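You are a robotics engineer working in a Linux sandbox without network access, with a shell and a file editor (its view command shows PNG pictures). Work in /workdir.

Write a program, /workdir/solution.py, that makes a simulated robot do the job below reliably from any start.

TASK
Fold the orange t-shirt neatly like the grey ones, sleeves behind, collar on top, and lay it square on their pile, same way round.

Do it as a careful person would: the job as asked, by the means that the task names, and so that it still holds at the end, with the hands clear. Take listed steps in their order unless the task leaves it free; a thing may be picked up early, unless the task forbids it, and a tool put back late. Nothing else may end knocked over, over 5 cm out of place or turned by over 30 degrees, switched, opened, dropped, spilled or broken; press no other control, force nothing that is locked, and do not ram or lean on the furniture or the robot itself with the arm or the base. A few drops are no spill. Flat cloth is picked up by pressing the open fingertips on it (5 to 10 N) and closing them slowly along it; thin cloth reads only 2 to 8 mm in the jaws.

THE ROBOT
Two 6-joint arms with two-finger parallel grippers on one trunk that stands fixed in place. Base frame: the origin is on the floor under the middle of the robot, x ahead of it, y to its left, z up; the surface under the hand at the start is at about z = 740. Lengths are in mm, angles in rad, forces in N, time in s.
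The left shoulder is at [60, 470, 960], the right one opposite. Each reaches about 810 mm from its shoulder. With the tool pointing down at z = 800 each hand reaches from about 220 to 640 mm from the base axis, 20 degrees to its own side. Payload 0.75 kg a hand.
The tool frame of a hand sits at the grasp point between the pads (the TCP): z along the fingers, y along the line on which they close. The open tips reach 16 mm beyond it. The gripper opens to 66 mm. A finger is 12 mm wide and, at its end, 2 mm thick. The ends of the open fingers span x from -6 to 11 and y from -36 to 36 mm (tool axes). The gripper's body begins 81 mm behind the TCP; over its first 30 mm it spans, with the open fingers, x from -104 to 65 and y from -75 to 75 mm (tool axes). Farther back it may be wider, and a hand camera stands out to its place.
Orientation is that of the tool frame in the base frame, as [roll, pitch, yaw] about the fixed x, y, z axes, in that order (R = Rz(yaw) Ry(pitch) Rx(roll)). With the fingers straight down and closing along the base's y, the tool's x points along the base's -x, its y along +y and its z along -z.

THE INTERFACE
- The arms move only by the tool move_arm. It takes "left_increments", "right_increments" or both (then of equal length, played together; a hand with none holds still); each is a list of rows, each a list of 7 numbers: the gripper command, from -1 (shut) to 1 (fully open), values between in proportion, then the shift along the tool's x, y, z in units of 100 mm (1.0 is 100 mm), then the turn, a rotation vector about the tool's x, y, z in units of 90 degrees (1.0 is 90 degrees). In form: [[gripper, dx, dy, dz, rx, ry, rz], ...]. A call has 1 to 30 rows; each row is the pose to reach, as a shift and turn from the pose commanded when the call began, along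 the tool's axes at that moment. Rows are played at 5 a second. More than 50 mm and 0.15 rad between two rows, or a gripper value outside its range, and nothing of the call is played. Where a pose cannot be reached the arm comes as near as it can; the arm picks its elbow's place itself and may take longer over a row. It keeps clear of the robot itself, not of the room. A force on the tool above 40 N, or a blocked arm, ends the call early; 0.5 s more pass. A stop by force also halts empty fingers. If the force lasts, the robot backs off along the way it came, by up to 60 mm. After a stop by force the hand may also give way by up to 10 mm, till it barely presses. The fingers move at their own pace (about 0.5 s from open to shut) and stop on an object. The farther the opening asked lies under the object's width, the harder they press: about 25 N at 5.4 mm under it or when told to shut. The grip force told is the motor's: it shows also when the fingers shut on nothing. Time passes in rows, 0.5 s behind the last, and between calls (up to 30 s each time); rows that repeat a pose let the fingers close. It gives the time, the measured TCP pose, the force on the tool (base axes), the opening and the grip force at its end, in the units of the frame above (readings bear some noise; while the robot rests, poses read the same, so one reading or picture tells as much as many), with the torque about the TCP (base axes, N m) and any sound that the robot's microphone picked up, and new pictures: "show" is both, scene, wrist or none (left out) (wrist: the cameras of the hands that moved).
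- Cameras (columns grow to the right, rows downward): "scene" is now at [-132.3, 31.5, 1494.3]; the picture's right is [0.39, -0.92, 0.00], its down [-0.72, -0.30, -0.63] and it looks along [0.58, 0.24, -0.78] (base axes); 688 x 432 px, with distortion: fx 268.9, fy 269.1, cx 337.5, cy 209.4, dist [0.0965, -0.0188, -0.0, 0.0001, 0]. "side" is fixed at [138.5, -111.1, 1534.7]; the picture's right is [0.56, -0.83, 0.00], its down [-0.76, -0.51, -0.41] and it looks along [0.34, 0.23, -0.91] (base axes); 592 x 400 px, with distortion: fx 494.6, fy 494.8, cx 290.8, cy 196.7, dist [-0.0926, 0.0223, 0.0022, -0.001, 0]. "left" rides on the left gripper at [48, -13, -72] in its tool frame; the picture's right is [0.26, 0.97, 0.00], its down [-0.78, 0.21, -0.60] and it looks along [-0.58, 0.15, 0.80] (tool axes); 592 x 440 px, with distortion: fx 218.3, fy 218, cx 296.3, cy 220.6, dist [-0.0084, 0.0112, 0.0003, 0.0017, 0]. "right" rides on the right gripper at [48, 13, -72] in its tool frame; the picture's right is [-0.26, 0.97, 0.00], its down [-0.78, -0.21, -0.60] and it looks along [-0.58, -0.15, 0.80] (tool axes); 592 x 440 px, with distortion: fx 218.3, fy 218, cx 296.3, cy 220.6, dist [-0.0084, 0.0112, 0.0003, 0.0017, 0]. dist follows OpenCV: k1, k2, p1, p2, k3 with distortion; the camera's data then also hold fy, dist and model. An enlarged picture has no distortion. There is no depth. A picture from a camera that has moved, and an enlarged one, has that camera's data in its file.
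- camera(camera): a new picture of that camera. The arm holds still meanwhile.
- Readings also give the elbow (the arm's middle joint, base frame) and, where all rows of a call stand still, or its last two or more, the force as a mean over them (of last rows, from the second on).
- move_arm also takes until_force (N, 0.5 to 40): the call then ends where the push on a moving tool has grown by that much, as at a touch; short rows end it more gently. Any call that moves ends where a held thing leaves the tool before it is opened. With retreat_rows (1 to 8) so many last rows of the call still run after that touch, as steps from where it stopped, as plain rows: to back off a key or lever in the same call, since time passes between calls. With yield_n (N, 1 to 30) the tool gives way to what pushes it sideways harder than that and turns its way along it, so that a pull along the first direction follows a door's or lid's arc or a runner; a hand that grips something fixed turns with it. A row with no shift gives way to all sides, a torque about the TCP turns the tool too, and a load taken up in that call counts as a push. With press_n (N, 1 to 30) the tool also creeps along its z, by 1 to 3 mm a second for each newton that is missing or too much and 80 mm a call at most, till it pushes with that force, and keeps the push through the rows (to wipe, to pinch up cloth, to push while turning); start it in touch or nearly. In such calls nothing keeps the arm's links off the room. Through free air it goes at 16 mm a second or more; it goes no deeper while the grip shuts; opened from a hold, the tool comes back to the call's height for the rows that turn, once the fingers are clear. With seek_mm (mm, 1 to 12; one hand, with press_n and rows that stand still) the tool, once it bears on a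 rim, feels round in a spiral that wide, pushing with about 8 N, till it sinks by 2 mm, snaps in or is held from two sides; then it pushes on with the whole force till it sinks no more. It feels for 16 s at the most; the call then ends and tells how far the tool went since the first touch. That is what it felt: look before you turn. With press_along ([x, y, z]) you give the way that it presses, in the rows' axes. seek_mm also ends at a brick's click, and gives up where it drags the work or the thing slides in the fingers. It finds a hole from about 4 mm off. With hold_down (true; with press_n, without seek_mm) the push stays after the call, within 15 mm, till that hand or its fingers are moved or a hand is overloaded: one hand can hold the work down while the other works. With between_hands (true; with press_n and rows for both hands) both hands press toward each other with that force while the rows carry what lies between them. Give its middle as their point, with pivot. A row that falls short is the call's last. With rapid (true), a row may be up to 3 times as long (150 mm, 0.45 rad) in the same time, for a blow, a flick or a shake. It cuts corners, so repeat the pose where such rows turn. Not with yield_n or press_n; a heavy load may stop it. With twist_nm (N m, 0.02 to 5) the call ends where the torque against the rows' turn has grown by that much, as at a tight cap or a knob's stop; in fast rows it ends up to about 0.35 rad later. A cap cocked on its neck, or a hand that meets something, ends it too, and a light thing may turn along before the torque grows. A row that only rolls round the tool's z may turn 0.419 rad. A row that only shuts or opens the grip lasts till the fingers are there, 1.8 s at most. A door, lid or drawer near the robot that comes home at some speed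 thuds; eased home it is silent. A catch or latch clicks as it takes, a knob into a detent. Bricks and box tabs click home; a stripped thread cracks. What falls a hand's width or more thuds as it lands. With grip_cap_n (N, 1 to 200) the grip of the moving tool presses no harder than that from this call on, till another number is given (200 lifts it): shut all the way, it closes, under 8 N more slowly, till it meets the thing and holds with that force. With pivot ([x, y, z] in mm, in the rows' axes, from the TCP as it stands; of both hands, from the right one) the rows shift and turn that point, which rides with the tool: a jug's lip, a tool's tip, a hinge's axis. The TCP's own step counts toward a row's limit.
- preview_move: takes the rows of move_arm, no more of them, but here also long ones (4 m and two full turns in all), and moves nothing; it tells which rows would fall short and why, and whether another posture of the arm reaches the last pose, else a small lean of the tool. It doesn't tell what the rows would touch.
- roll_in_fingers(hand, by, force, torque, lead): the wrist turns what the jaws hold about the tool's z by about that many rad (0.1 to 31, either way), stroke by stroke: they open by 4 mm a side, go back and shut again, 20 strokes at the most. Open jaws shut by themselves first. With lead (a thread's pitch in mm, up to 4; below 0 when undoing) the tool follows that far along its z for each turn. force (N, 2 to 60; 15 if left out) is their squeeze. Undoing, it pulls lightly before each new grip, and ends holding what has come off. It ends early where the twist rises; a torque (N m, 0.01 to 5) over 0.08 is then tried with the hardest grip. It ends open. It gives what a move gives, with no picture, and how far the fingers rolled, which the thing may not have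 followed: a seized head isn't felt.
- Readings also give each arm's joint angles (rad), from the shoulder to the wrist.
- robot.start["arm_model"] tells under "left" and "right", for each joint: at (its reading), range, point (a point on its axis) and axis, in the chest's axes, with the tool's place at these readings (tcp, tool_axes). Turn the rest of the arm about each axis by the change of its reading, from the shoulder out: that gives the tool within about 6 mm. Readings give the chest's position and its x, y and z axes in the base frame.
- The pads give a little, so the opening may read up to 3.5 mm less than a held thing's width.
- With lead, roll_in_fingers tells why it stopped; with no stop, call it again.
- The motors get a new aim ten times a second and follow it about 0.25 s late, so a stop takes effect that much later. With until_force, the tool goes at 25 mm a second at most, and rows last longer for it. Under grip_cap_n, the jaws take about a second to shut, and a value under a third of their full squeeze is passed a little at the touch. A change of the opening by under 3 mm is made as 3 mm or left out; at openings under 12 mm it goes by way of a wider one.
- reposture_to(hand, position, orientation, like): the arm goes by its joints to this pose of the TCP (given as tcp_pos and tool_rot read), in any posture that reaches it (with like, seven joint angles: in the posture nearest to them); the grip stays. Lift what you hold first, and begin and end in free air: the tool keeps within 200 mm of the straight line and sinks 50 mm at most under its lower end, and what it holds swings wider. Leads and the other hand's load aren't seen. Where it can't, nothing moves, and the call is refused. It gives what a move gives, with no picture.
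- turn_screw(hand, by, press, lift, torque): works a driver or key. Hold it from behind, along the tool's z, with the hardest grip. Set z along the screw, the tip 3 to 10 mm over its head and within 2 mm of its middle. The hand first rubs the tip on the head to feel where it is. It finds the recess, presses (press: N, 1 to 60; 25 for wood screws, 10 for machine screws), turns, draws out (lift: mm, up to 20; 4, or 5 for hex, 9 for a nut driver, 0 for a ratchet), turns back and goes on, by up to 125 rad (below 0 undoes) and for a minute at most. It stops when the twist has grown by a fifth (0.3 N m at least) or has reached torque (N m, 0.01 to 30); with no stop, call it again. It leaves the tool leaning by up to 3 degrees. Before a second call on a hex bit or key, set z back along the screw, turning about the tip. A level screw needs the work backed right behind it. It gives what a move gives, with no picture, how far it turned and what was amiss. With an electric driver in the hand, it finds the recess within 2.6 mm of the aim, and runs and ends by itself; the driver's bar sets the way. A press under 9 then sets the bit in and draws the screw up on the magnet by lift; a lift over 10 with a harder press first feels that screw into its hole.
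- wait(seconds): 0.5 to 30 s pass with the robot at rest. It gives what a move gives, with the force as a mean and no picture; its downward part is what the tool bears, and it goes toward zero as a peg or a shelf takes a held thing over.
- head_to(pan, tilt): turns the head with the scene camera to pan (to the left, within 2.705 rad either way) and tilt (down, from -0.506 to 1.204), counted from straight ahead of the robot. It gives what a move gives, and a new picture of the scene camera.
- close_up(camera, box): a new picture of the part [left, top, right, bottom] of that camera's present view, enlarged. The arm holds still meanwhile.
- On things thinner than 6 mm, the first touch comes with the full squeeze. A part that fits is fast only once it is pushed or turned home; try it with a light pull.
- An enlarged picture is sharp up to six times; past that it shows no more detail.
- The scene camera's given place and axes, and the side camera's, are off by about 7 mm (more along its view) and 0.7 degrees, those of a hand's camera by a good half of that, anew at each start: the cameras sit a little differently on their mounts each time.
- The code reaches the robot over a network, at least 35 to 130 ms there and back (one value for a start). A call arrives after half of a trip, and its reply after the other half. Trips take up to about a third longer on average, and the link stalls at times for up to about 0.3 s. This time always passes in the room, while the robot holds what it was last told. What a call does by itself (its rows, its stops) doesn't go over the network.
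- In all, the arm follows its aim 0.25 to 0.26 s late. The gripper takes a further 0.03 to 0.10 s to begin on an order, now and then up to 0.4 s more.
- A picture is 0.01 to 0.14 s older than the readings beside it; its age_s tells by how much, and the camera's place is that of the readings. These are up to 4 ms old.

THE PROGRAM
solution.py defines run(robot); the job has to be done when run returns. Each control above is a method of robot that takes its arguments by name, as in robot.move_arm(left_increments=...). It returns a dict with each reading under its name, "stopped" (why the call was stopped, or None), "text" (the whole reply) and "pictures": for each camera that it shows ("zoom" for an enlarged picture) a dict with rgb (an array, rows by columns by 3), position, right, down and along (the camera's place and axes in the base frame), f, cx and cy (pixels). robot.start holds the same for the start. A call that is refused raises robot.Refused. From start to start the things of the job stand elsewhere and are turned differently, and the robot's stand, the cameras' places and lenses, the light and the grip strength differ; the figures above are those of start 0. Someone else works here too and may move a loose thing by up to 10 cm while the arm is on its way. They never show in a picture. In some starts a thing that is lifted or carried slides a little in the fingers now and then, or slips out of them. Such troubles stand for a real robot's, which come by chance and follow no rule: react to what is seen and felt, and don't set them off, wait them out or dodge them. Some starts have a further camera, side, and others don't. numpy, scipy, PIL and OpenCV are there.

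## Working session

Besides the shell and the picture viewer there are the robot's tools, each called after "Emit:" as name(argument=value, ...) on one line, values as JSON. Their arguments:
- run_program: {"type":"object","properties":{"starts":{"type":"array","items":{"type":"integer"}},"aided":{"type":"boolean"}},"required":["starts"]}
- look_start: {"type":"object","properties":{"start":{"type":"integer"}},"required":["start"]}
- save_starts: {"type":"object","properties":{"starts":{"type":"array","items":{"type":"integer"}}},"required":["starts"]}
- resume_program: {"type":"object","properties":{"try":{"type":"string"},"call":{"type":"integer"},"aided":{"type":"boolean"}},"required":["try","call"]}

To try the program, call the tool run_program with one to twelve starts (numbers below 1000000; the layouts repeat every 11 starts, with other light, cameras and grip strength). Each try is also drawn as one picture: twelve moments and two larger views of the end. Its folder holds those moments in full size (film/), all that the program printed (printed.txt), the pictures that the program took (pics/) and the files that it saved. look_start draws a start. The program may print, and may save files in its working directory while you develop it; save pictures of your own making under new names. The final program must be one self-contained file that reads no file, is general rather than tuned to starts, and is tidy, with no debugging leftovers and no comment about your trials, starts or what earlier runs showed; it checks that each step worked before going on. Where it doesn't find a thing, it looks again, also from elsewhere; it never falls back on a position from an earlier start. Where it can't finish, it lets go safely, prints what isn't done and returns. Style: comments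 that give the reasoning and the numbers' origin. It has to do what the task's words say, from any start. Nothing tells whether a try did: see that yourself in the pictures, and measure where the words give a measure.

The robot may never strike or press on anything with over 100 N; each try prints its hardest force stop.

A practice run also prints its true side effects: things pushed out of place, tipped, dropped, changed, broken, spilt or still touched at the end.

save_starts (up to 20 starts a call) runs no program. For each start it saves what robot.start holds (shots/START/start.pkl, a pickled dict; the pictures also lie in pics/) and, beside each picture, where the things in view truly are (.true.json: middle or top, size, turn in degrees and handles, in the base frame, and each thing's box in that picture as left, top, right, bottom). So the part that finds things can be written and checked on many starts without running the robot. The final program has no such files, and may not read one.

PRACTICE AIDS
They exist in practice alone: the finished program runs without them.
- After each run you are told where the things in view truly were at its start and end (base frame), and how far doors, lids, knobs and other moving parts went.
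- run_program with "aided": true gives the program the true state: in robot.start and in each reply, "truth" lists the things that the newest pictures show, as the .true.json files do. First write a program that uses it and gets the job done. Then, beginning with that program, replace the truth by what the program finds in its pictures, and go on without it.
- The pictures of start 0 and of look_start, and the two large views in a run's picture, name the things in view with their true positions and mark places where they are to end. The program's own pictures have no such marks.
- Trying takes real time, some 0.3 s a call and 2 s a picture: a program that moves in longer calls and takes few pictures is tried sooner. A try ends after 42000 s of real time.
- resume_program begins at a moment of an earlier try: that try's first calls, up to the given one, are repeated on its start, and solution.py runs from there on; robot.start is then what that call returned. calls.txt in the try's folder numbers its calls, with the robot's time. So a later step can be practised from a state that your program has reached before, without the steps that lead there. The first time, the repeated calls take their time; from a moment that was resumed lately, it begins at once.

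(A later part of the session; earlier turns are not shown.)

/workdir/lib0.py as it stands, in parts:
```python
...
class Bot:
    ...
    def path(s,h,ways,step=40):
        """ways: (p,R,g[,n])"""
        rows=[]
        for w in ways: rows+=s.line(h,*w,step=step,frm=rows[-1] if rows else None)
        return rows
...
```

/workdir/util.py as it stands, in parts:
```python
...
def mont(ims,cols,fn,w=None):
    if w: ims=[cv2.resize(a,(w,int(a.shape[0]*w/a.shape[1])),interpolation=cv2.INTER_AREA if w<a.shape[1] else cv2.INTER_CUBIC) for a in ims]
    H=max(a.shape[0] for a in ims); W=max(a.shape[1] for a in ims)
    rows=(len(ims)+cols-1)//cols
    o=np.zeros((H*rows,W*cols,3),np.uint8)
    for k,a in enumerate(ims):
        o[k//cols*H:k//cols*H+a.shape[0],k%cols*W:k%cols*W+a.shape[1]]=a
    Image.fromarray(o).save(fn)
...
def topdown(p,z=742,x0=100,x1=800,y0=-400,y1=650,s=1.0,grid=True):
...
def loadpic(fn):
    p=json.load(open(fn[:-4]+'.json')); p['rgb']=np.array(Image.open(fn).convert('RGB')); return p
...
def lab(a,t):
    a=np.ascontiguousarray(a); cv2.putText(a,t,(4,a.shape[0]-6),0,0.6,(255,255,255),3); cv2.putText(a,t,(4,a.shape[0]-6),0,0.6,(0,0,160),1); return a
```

View /workdir/tmp/a.png

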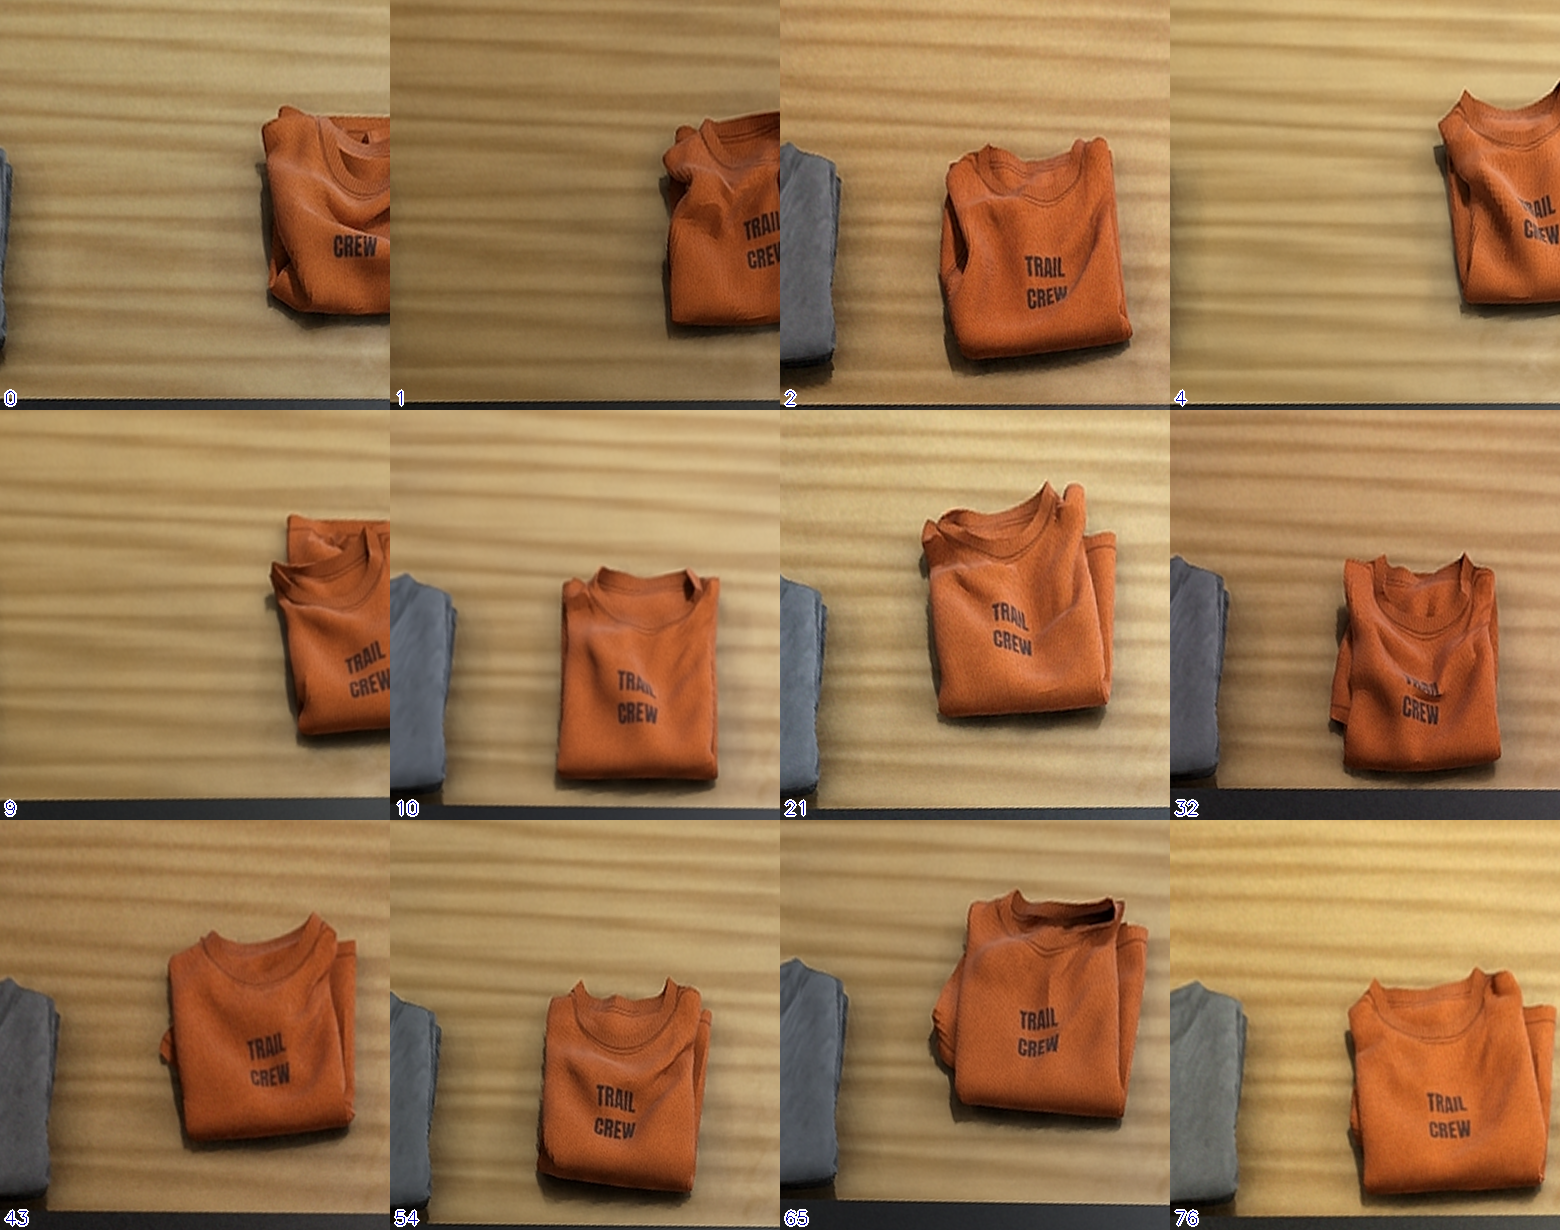

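View /workdir/tmp/b.png

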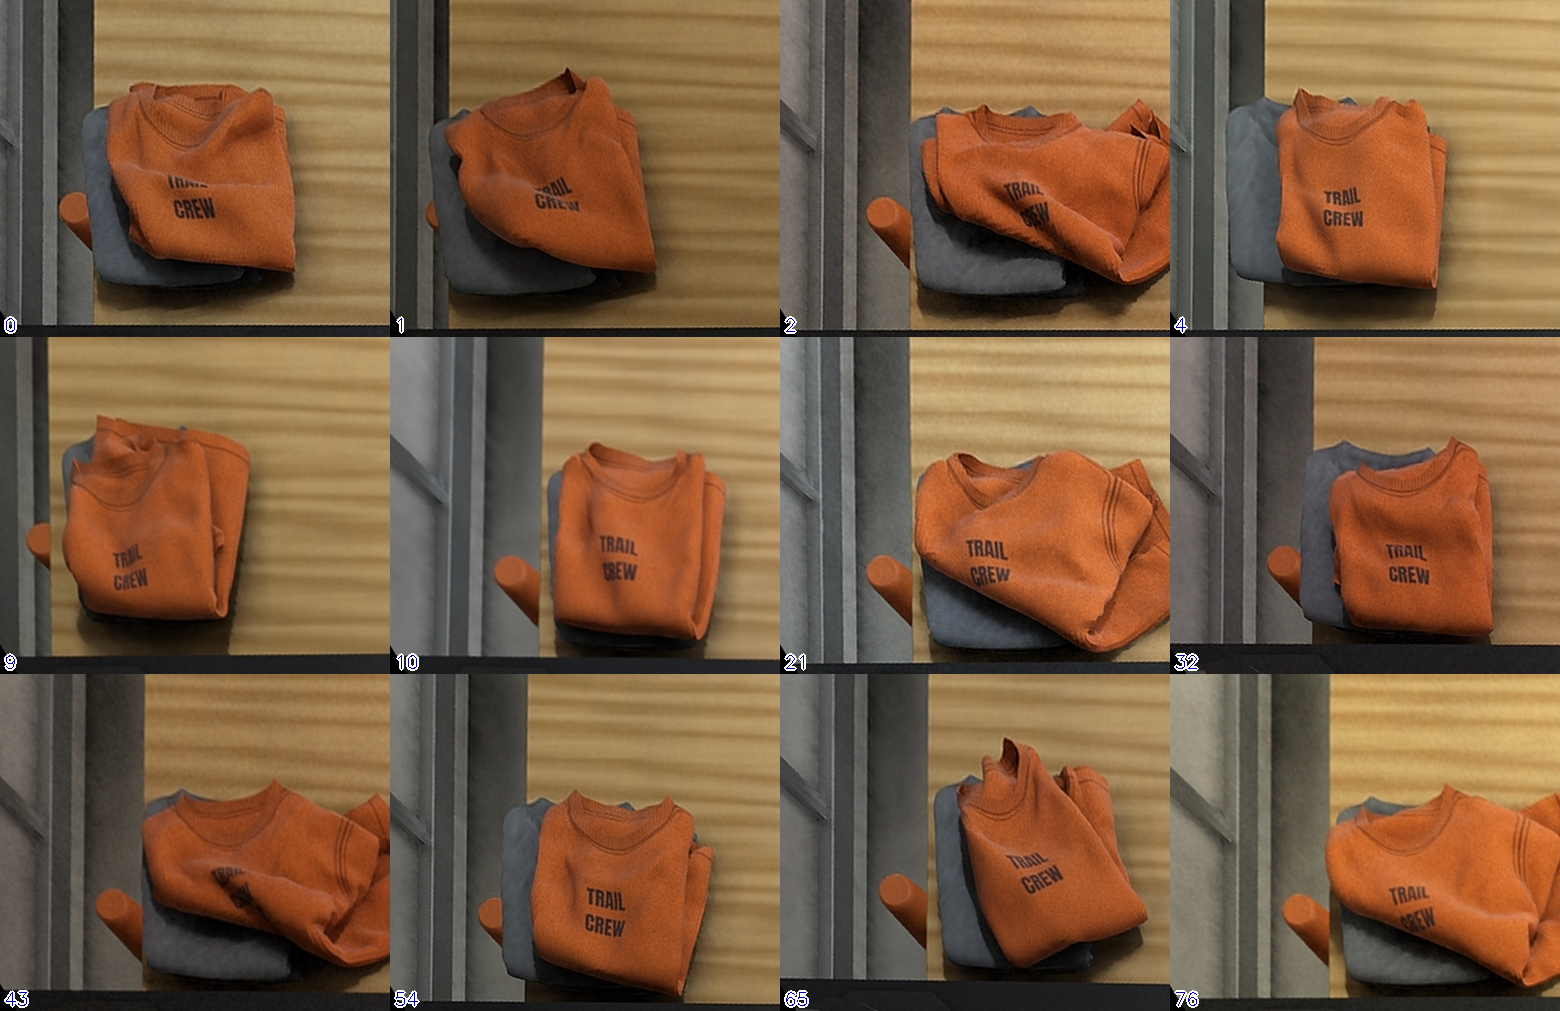

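```bash
cd /workdir && cat > tmp/q.py <<'E'
import sys; sys.path.insert(0,'/workdir')
from util import *
ims=[]
for r in (10,54,4):
    d=f'runs/009_start{r}'
    L=sorted(glob.glob(d+'/pics/*_zoom.png')); i=-1; prev=''
    for l in open(d+'/log.txt'):
        if l.startswith('TRUTH orange'):
            i+=1
            if prev.startswith(('X1','X2')):
                p=loadpic(L[i]); ims.append(lab(topdown(p,z=785,x0=180,x1=560,y0=60,y1=620,s=0.92,grid=False),f'{r} {prev[:2]}'))
        elif not l.startswith('TRUTH'): prev=l
    S=sorted(glob.glob(d+'/pics/*_side.png'))
    if len(S)>2: ims.append(cv2.resize(loadpic(S[-3])['rgb'],(515,349)))
    else: ims.append(np.zeros((349,515,3),np.uint8))
mont(ims,3,'tmp/a.png')
E
python3 tmp/q.py; grep -v TRUTH runs/009_start10/log.txt | tail -42 | cut -c1-170; grep TRUTH runs/009_start10/log.txt | tail -3; cat shots/10/pics/000_scene.true.json | head -c 2500
```

```text
   miss right [ 4.1 -1.7  0. ]
hop      t=119.4 l p=[295.7 161.1 766.2] e=[ 2.4 -3.8  6.4] tilt=22 F=[ 0.7 -1.2  2.5] w=56.8 ff=0.1
press    t=121.0 l p=[296.4 160.8 747.2] e=[ 3.1 -4.1  7.4] tilt=23 F=[-1.3  1.5  8.1] w=56.7 ff=0.0
   offset left [14. 15.  0.] 0.996 8877
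   miss left [ 2.3 -0.4  0. ]
pinch    t=124.0 l p=[320.8 163.  765. ] e=[-3.5 -0.  -4.7] tilt=21 F=[ 0.2 -1.7 -4.7] w=3.9 ff=28.2
pinch    t=124.0 r p=[314.6  16.8 752. ] e=[ -1.8  -1.6 -11.2] tilt=21 F=[ 2.5  6.3 -4.8] w=4.8 ff=4.5
   grasp 48.83958300618545 back 31.506655263803655 height 300
lift     t=127.4 l p=[ 262.5  158.4 1033.4] e=[-0.8  0.2 -7.6] tilt=21 F=[ 0.8 -1.7 -3. ] w=3.9 ff=28.2
lift     t=127.4 r p=[ 264.8   17.7 1026.3] e=[ -0.9   1.2 -14.7] tilt=21 F=[ 0.7  1.7 -3.4] w=4.5 ff=3.9
lay      t=132.0 l p=[415.6 157.3 772. ] e=[-2.3 -2.7  3. ] tilt=29 F=[-6.4  2.6  1.2] w=3.8 ff=28.2
lay      t=132.0 r p=[419.4  19.8 770.6] e=[-1.   1.4  1.6] tilt=29 F=[-10.7  -7.8   1.1] w=4.6 ff=3.6
release  t=135.1 l p=[457.4 186.  908.2] e=[ -2.3  -0.7 -12.8] tilt=30 F=[ 0.7 -0.5 -4.5] w=25.8 ff=0.0
release  t=135.1 r p=[462.7  -8.1 905.1] e=[ -0.1  -0.8 -15.9] tilt=32 F=[ 3.3  2.2 -2.8] w=25.6 ff=0.0
park     t=138.2 l p=[332.7 537.9 998. ] e=[ 2.7 -2.1 -2. ] tilt=1 F=[4.5 1.3 0.2] w=65.8 ff=0.0
park     t=138.2 r p=[ 332.6 -437.2  997.2] e=[ 2.6  2.8 -2.8] tilt=1 F=[6.4 0.6 0.3] w=65.7 ff=0.1
packet Box(frame=F(351,85,-0.6), length=np.float64(221.39566759255186), width=np.float64(163.2028018802274)) pile F(330,366,0.7)
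above    t=141.9 l p=[354.8 157.1 788.7] e=[ 3.2 -2.4  6.4] tilt=10 F=[ 0.9 -1.   2.5] w=59.8 ff=0.0
   changed 0
   offset left [3. 7. 0.] 0.991 11383
level    t=143.1 l p=[354.9 164.  780.8] e=[ 2.2 -4.   6.4] tilt=10 F=[ 1.9 -0.4  2.5] w=59.8 ff=0.0
press    t=144.7 l p=[355.2 163.8 750.1] e=[ 2.5 -4.2  6.3] tilt=10 F=[-0.1 -0.6  4. ] w=59.9 ff=0.3
trim     t=145.9 l p=[355.  163.5 748.5] e=[ 2.3 -4.4  7.6] tilt=10 F=[-0.6  0.5  5.8] w=59.9 ff=0.3
   offset left [2. 8. 0.] 0.983 8763
   miss left [-1.4  4.   0. ]
pinch    t=148.9 l p=[350.8 138.6 767.2] e=[-1.6  4.1 -8.7] tilt=9 F=[ 0.5 -0.6 -4.1] w=6.4 ff=15.6
   pinched at 1.4293973347234818 41.96723964163723
X1       t=151.7 l p=[334.5 306.6 841.8] e=[ 0.8 -3.  -1.2] tilt=20 F=[ 5.4 -2.6 -2.9] w=6.4 ff=15.9
X2       t=154.4 l p=[336.8 416.5 803. ] e=[ 4.3 -5.2  4. ] tilt=21 F=[-0.1 -0.5  0.9] w=6.4 ff=15.6
release  t=161.9 l p=[328.9 456.8 951.4] e=[-3.1 -3.9 -4.4] tilt=21 F=[ 0.9  0.3 -3.3] w=32.3 ff=0.1
park     t=163.0 l p=[327.5 536.2 993.5] e=[-2.5 -3.8 -6.5] tilt=2 F=[ 1.1 -0.4 -3.2] w=65.9 ff=0.2
placed Box(frame=F(331,344,-4.9), length=np.float64(215.3076927207115), width=np.float64(187.66707533208745)) [  1.3 -21.9]
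above    t=165.7 l p=[333.7 341.4 828.2] e=[ 2.6 -2.8  5.2] tilt=1 F=[0.4 0.2 2.3] w=65.9 ff=0.1
   changed 0
level    t=166.8 l p=[332.5 341.8 821.6] e=[ 3.  -4.1  5.7] tilt=1 F=[1.3 0.1 3.1] w=65.9 ff=0.1
press    t=168.3 l p=[334.1 341.4 791.4] e=[ 4.6 -4.5  8.9] tilt=1 F=[-2.2  0.5 17.3] w=65.9 ff=0.1
trim     t=169.5 l p=[333.6 341.6 791.7] e=[ 4.1 -4.3  5.2] tilt=1 F=[-1.6 -0.  12.8] w=65.9 ff=0.0
trim     t=170.7 l p=[332.9 342.  793.1] e=[ 3.4 -3.9  2.6] tilt=1 F=[ 2.  -1.8  4.5] w=65.9 ff=0.1
shove    t=171.8 l p=[331.1 361.7 793.4] e=[  3.4 -10.1   2.9] tilt=1 F=[ 4.3 -5.1  2.3] w=65.5 ff=0.1
rise     t=173.2 l p=[292.1 382.9 890. ] e=[ 1.9 -2.6 -0.5] tilt=1 F=[ 3.8 -1.7 -0.7] w=65.9 ff=0.0
park     t=174.8 l p=[327.9 537.1 997.1] e=[-2.1 -2.9 -2.9] tilt=1 F=[-4.  -1.  -2.6] w=65.9 ff=0.0
placed Box(frame=F(330,354,-3.2), length=np.float64(215.2460240044967), width=np.float64(190.48785643713848)) [  0.6 -12. ]
TRUTH orange t-sh {'centre': [320.0, 367.0, 795.0], 'corners': [[221.0, 286.0, 802.0], [414.0, 266.0, 779.0], [422.0, 438.0, 797.0], [230.0, 447.0, 794.0]], 'top_z': 821.0, 'neck': [426.0, 365.0, 791.0]}
TRUTH folded grey {'centre': [335.0, 375.0, 771.0], 'yaw': -89.0}
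TRUTH folded grey {'centre': [345.0, 379.0, 750.0], 'yaw': -91.0}
{"time_s": 0.0, "things": [{"name": "orange t-shirt", "centre": [440.0, -12.0, 742.0], "corners": [[212.0, 159.0, 742.0], [205.0, -174.0, 742.0], [550.0, -267.0, 743.0], [560.0, 238.0, 743.0]], "top_z": 748.0, "own_corners": [[205.0, -174.0, 742.0], [212.0, 159.0, 742.0], [560.0, 238.0, 743.0], [550.0, -267.0, 743.0]], "lies_open": 1.0, "neck": [643.0, -16.0, 742.0], "box": [277, 140, 425, 249]}, {"name": "folded grey t-shirt", "centre": [335.0, 375.0, 771.0], "size": [189.0, 229.0, 21.0], "yaw": -89.0, "tilt": 0, "foot_top_z": [761.0, 782.0], "box": [182, 177, 257, 239]}, {"name": "folded grey t-shirt", "centre": [345.0, 379.0, 750.0], "size": [189.0, 229.0, 21.0], "yaw": -91.0, "tilt": 0, "foot_top_z": [738.0, 762.0], "box": [185, 186, 258, 242]}]}
```

View /workdir/tmp/a.png

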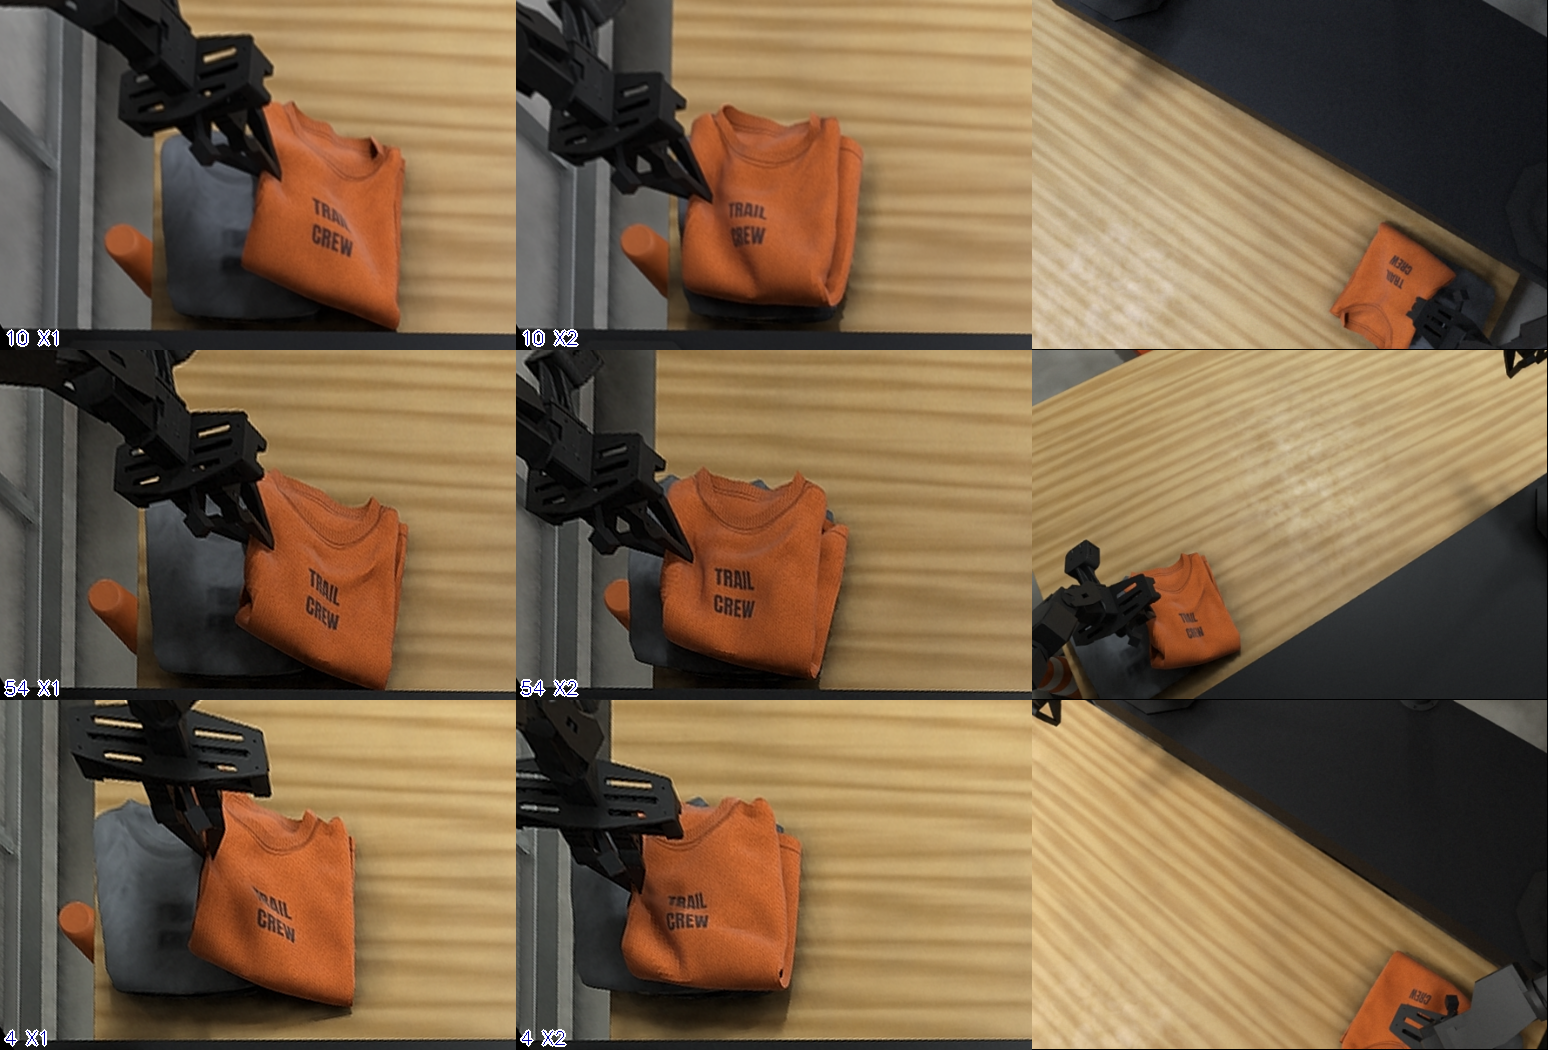

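```bash
cd /workdir && grep -h "CUT" runs/009_*/log.txt | cut -c1-420 | head -20; grep -h "scene shift" runs/009_*/log.txt; for d in runs/009_*; do echo $d $(grep "   offset" $d/log.txt | awk '{printf "%s%s%s%s ", substr($2,1,1),$3,$4,$5}' | tr -d '.' | cut -c1-330); done; cat fake.py
```

```text
CUT None ['t: 72.2', 'right hand out of reach, approached as far as the arm can: row 4 (row 4: joint 2 at its end (1 is at the shoulder); short by 7.0 mm and 0.0 rad)', "left joints allow a turn about the tool's z of: [2.618, -3.316]", "right joints allow a turn about the tool's z of: [2.618, -3.491]", 'head pan, tilt: [0.202, 0.951]']
CUT None ['t: 66.7', 'right hand out of reach, approached as far as the arm can: row 4 (row 4: joint 2 at its end (1 is at the shoulder); short by 5.0 mm and 0.0 rad)', "left joints allow a turn about the tool's z of: [1.396, -4.712]", "right joints allow a turn about the tool's z of: [2.618, -3.491]", 'head pan, tilt: [0.199, 0.949]']
CUT None ['t: 59.2', 'left hand out of reach, approached as far as the arm can: row 8 (row 8: the arm would meet the other arm; short by 25.0 mm and 0.0 rad)', "left joints allow a turn about the tool's z of: [3.316, -2.793]", "right joints allow a turn about the tool's z of: [2.618, -3.316]", 'head pan, tilt: [0.199, 0.951]']
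CUT None ['t: 108.2', "left joints allow a turn about the tool's z of: [3.491, -2.443]", "right joints allow a turn about the tool's z of: [3.84, -2.094]", 'head pan, tilt: [0.199, 0.951]']
CUT None ['t: 157.8', "left joints allow a turn about the tool's z of: [2.094, -3.84]", "right joints allow a turn about the tool's z of: [4.014, -1.92]", 'head pan, tilt: [0.199, 0.951]']
scene shift [13.  -2.5  0. ] {'left': array([ 10., -18.,   0.]), 'right': array([16., 13.,  0.])}
scene shift [25. 12.  0.] {'left': array([23., -6.,  0.]), 'right': array([27., 30.,  0.])}
scene shift [ 5.5 -2.   0. ] {'left': array([-1.,  4.,  0.]), 'right': array([12., -8.,  0.])}
scene shift [12.  -4.5  0. ] {'left': array([-1., -1.,  0.]), 'right': array([25., -8.,  0.])}
scene shift [  9.  -25.5   0. ] {'left': array([ 17., -27.,   0.]), 'right': array([  1., -24.,   0.])}
scene shift [-19.5  -8.    0. ] {'left': array([-22.,   0.,   0.]), 'right': array([-17., -16.,   0.])}
scene shift [ 7.5 -3.   0. ] {'left': array([-1.,  2.,  0.]), 'right': array([16., -8.,  0.])}
scene shift [ 12.5 -12.5   0. ] {'left': array([ 10., -19.,   0.]), 'right': array([15., -6.,  0.])}
scene shift [ 15.5 -32.    0. ] {'left': array([ 28., -28.,   0.]), 'right': array([  3., -36.,   0.])}
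scene shift [ -7.5 -29.5   0. ] {'left': array([  8., -46.,   0.]), 'right': array([-23., -13.,   0.])}
scene shift [ 9.  -2.5  0. ] {'left': array([19., -6.,  0.]), 'right': array([-1.,  1.,  0.])}
scene shift [-15.5  -8.5   0. ] {'left': array([-8., -1.,  0.]), 'right': array([-23., -16.,   0.])}
runs/009_start0 l[21-30 r[1850] l[10-18 r[16130] l[-7-18 r[430] l[-9-17 r[330] l[1-7 r[-1110] l[0-8 r[-2120] l[-2-40] r[-3100] l[-3-40] r[-3110] l[-1-90] l[-1-11
runs/009_start1 l[16100] r[32310] l[23-60] r[27300] l[-14-160] r[-15-150] l[-15-170] r[-20-230] r[-22-230] l[-8-90] r[-19-100] l[-5-18 r[-19-120] l[-4-14 l[-14-120] r[-11-90] l[-16-140] r[-7-11 l[1-9 l[3-13
runs/009_start10 l[24-36 r[8-12 l[-140] r[12-80] l[580] r[7-11 l[390] r[13-70] l[270] r[710] l[111 r[1030] l[10100] r[13-70] l[12150] r[15-40] l[14150] l[370] l[280]
runs/009_start2 l[0-1 r[29-90] l[-1-10] r[25-80] l[3-6 r[4-7 l[4-8 r[7-5 l[1-1 r[9-12 l[100] r[11-10 l[0-1 r[10-40] l[1-4 r[11-40] l[-1-40] l[-2-50]
runs/009_start21 l[24-37 r[-2-27 l[17-27 r[1-24 l[113 r[0-5 l[216 r[1040] l[-2180] r[1070] l[-5140] r[-790] l[-5170] r[-490] l[316 r[530] l[521 r[740] l[620 l[-1200] l[-1200]
runs/009_start32 l[3-47 r[-16-170] l[-2200] r[-17-160] l[550] r[12-90] l[450] r[17-60] l[-2100] r[960] l[-3130] r[1080] l[10190] r[17-40] l[13230] r[20-20] l[14240] r[21-10] l[-130] l[150]
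runs/009_start4 l[800] r[34300] l[-120] r[16-80] l[2-11 r[10-13 l[1-10 r[12-11 l[4-4 r[4-17 l[4-7 r[11-17 r[11-16 l[5-4 r[13-18 l[5-6 r[14-19 l[1-3 l[1-5
runs/009_start43 l[23-36 r[6-12 l[10-19 r[15-60] l[-490] r[-7-70] l[-3120] r[020] l[-5140] r[020] l[-1090] r[-870] l[-11120] r[-460] l[-5120] r[-4-30] l[-3170] r[-100] l[-3180] l[-680] l[-5100]
runs/009_start54 l[32-27 r[3-36 l[28-28 r[3-36 l[621 r[1-7 l[621 r[4-6 l[320 r[012 l[831 r[013 l[525 l[921 r[5-1 l[10250] r[1230] l[13240] r[1240] l[022 l[022
runs/009_start65 l[13-42 r[-25-170] l[8-46 r[-23-130] l[030 r[223 l[-2580] r[12410] l[-3600] r[14420] l[-1300] r[830 l[-3510] r[-3430] l[-3490] r[-3420] l[430 r[030 l[549 r[10350] l[448 r[635
runs/009_start76 l[36-30 r[110] l[19-60] r[-110] l[223 r[640] l[728 r[13110] l[428 r[14120] l[-10200] r[-1150] l[-10220] r[-1160] l[-2210] r[916 l[022 r[12190] r[13210] l[322 l[323
runs/009_start9 l[-4-40] r[-16-80] l[-8-10] r[-23-160] l[890] r[510] l[810 r[1030] r[700] l[2090] l[2070] l[950] r[1-6 l[1150] r[2-7 l[17140] r[10-70] l[19130] r[12-11 l[19120] r[12-12 l[030] l[150]
"""dry run of the motion code: ideal arms, canned vision"""
import sys,os,importlib,numpy as np
os.chdir('/workdir/tmp'); sys.path.insert(0,'/workdir')
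from util import load,truth
from scipy.spatial.transform import Rotation as Rot
class Fake:
    class Refused(Exception): pass
    def __init__(s,i):
        s.start=load(i); s.start['truth']=truth(i); s.st=dict(s.start); s.t=0
    def move_arm(s,**k):
        for h in('left','right'):
            rows=k.get(h+'_increments')
            if not rows: continue
            assert len(rows)<=30
            p=np.array(s.st[h+'_tcp_pos']); R=Rot.from_euler('xyz',s.st[h+'_tool_rot']); a=np.zeros(3); A=Rot.identity()
            for r in rows:
                q=np.array(r[1:4])*100; Q=Rot.from_rotvec(np.array(r[4:])*np.pi/2)
                assert np.linalg.norm(q-a)<=50 and (Q*A.inv()).magnitude()<=0.15,(h,np.linalg.norm(q-a),(Q*A.inv()).magnitude())
                a,A=q,Q
            s.st[h+'_tcp_pos']=list(p+R.apply(a)); s.st[h+'_tool_rot']=list((R*A).as_euler('xyz')); s.st[h+'_width']=max(2,(rows[-1][0]+1)*33)
            s.st[h+'_mean force']=[0,0,7.]; n=len(rows)
        s.st['t']+=n*.2+.7; s.st['stopped']=None; s.st['text']=''
        return dict(s.st)
    def head_to(s,**k): return dict(s.st)
    def camera(s,camera): return dict(s.st)
    def close_up(s,**k): return dict(s.st,pictures={'zoom':s.start['pictures']['scene']})
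if __name__=='__main__':
    import v2; from v2 import *
    for i in (10,21,32,9,2):
        boxes=iter([(Frame(278,-45,0),428,185),(Frame(465,-45,0),215,185),(Frame(565,70,180),215,185),(Frame(345,90,3),215,185)])
        def fb(C,th,T=truth(i)):
            try: return next(boxes)
            except StopIteration:
                pile=T[1]; Pc=Frame(*pile['centre'][:2],pile['yaw']+90); k=VARS[load(i)['pictures']['scene']['f']]['kind']
                g={'X':Pc(0,-189-50),'Y':Pc(229+45,0),'D':Pc(235,-195)}[k]
                return Frame(g[0]-107,g[1],Pc.th),215,185
        v2.fit_box=fb; v2.hand_offset=lambda *a:np.zeros(3)
        v2.fit_pattern=lambda C,F,side=0,scale=False:(Frame(215,-10,3) if scale else F if side else Frame(280,-10,0),1,1)
        out=[]; v2.note=lambda *a:out.append(' '.join(map(str,a)))
        r=Fake(i); v2.run(r); print(i,r.st['t'],[o for o in out if 'STRETCH' in o or 'OUT' in o])
```

Emit:
save_starts(starts=[110,111,112,113,114,115,116,117,118,119,120,121])

```text
shots/110: start.pkl, pics/000_scene.true.json, pics/000_right.true.json, pics/000_left.true.json, pics/000_side.true.json
shots/111: start.pkl, pics/000_scene.true.json, pics/000_right.true.json, pics/000_left.true.json, pics/000_side.true.json
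shots/112: start.pkl, pics/000_scene.true.json, pics/000_right.true.json, pics/000_left.true.json, pics/000_side.true.json
shots/113: start.pkl, pics/000_scene.true.json, pics/000_right.true.json, pics/000_left.true.json, pics/000_side.true.json
shots/114: start.pkl, pics/000_scene.true.json, pics/000_right.true.json, pics/000_left.true.json, pics/000_side.true.json
shots/115: start.pkl, pics/000_scene.true.json, pics/000_right.true.json, pics/000_left.true.json, pics/000_side.true.json
shots/116: start.pkl, pics/000_scene.true.json, pics/000_right.true.json, pics/000_left.true.json, pics/000_side.true.json
shots/117: start.pkl, pics/000_scene.true.json, pics/000_right.true.json, pics/000_left.true.json, pics/000_side.true.json
shots/118: start.pkl, pics/000_scene.true.json, pics/000_right.true.json, pics/000_left.true.json, pics/000_side.true.json
shots/119: start.pkl, pics/000_scene.true.json, pics/000_right.true.json, pics/000_left.true.json, pics/000_side.true.json
shots/120: start.pkl, pics/000_scene.true.json, pics/000_right.true.json, pics/000_left.true.json, pics/000_side.true.json
shots/121: start.pkl, pics/000_scene.true.json, pics/000_right.true.json, pics/000_left.true.json, pics/000_side.true.json
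```

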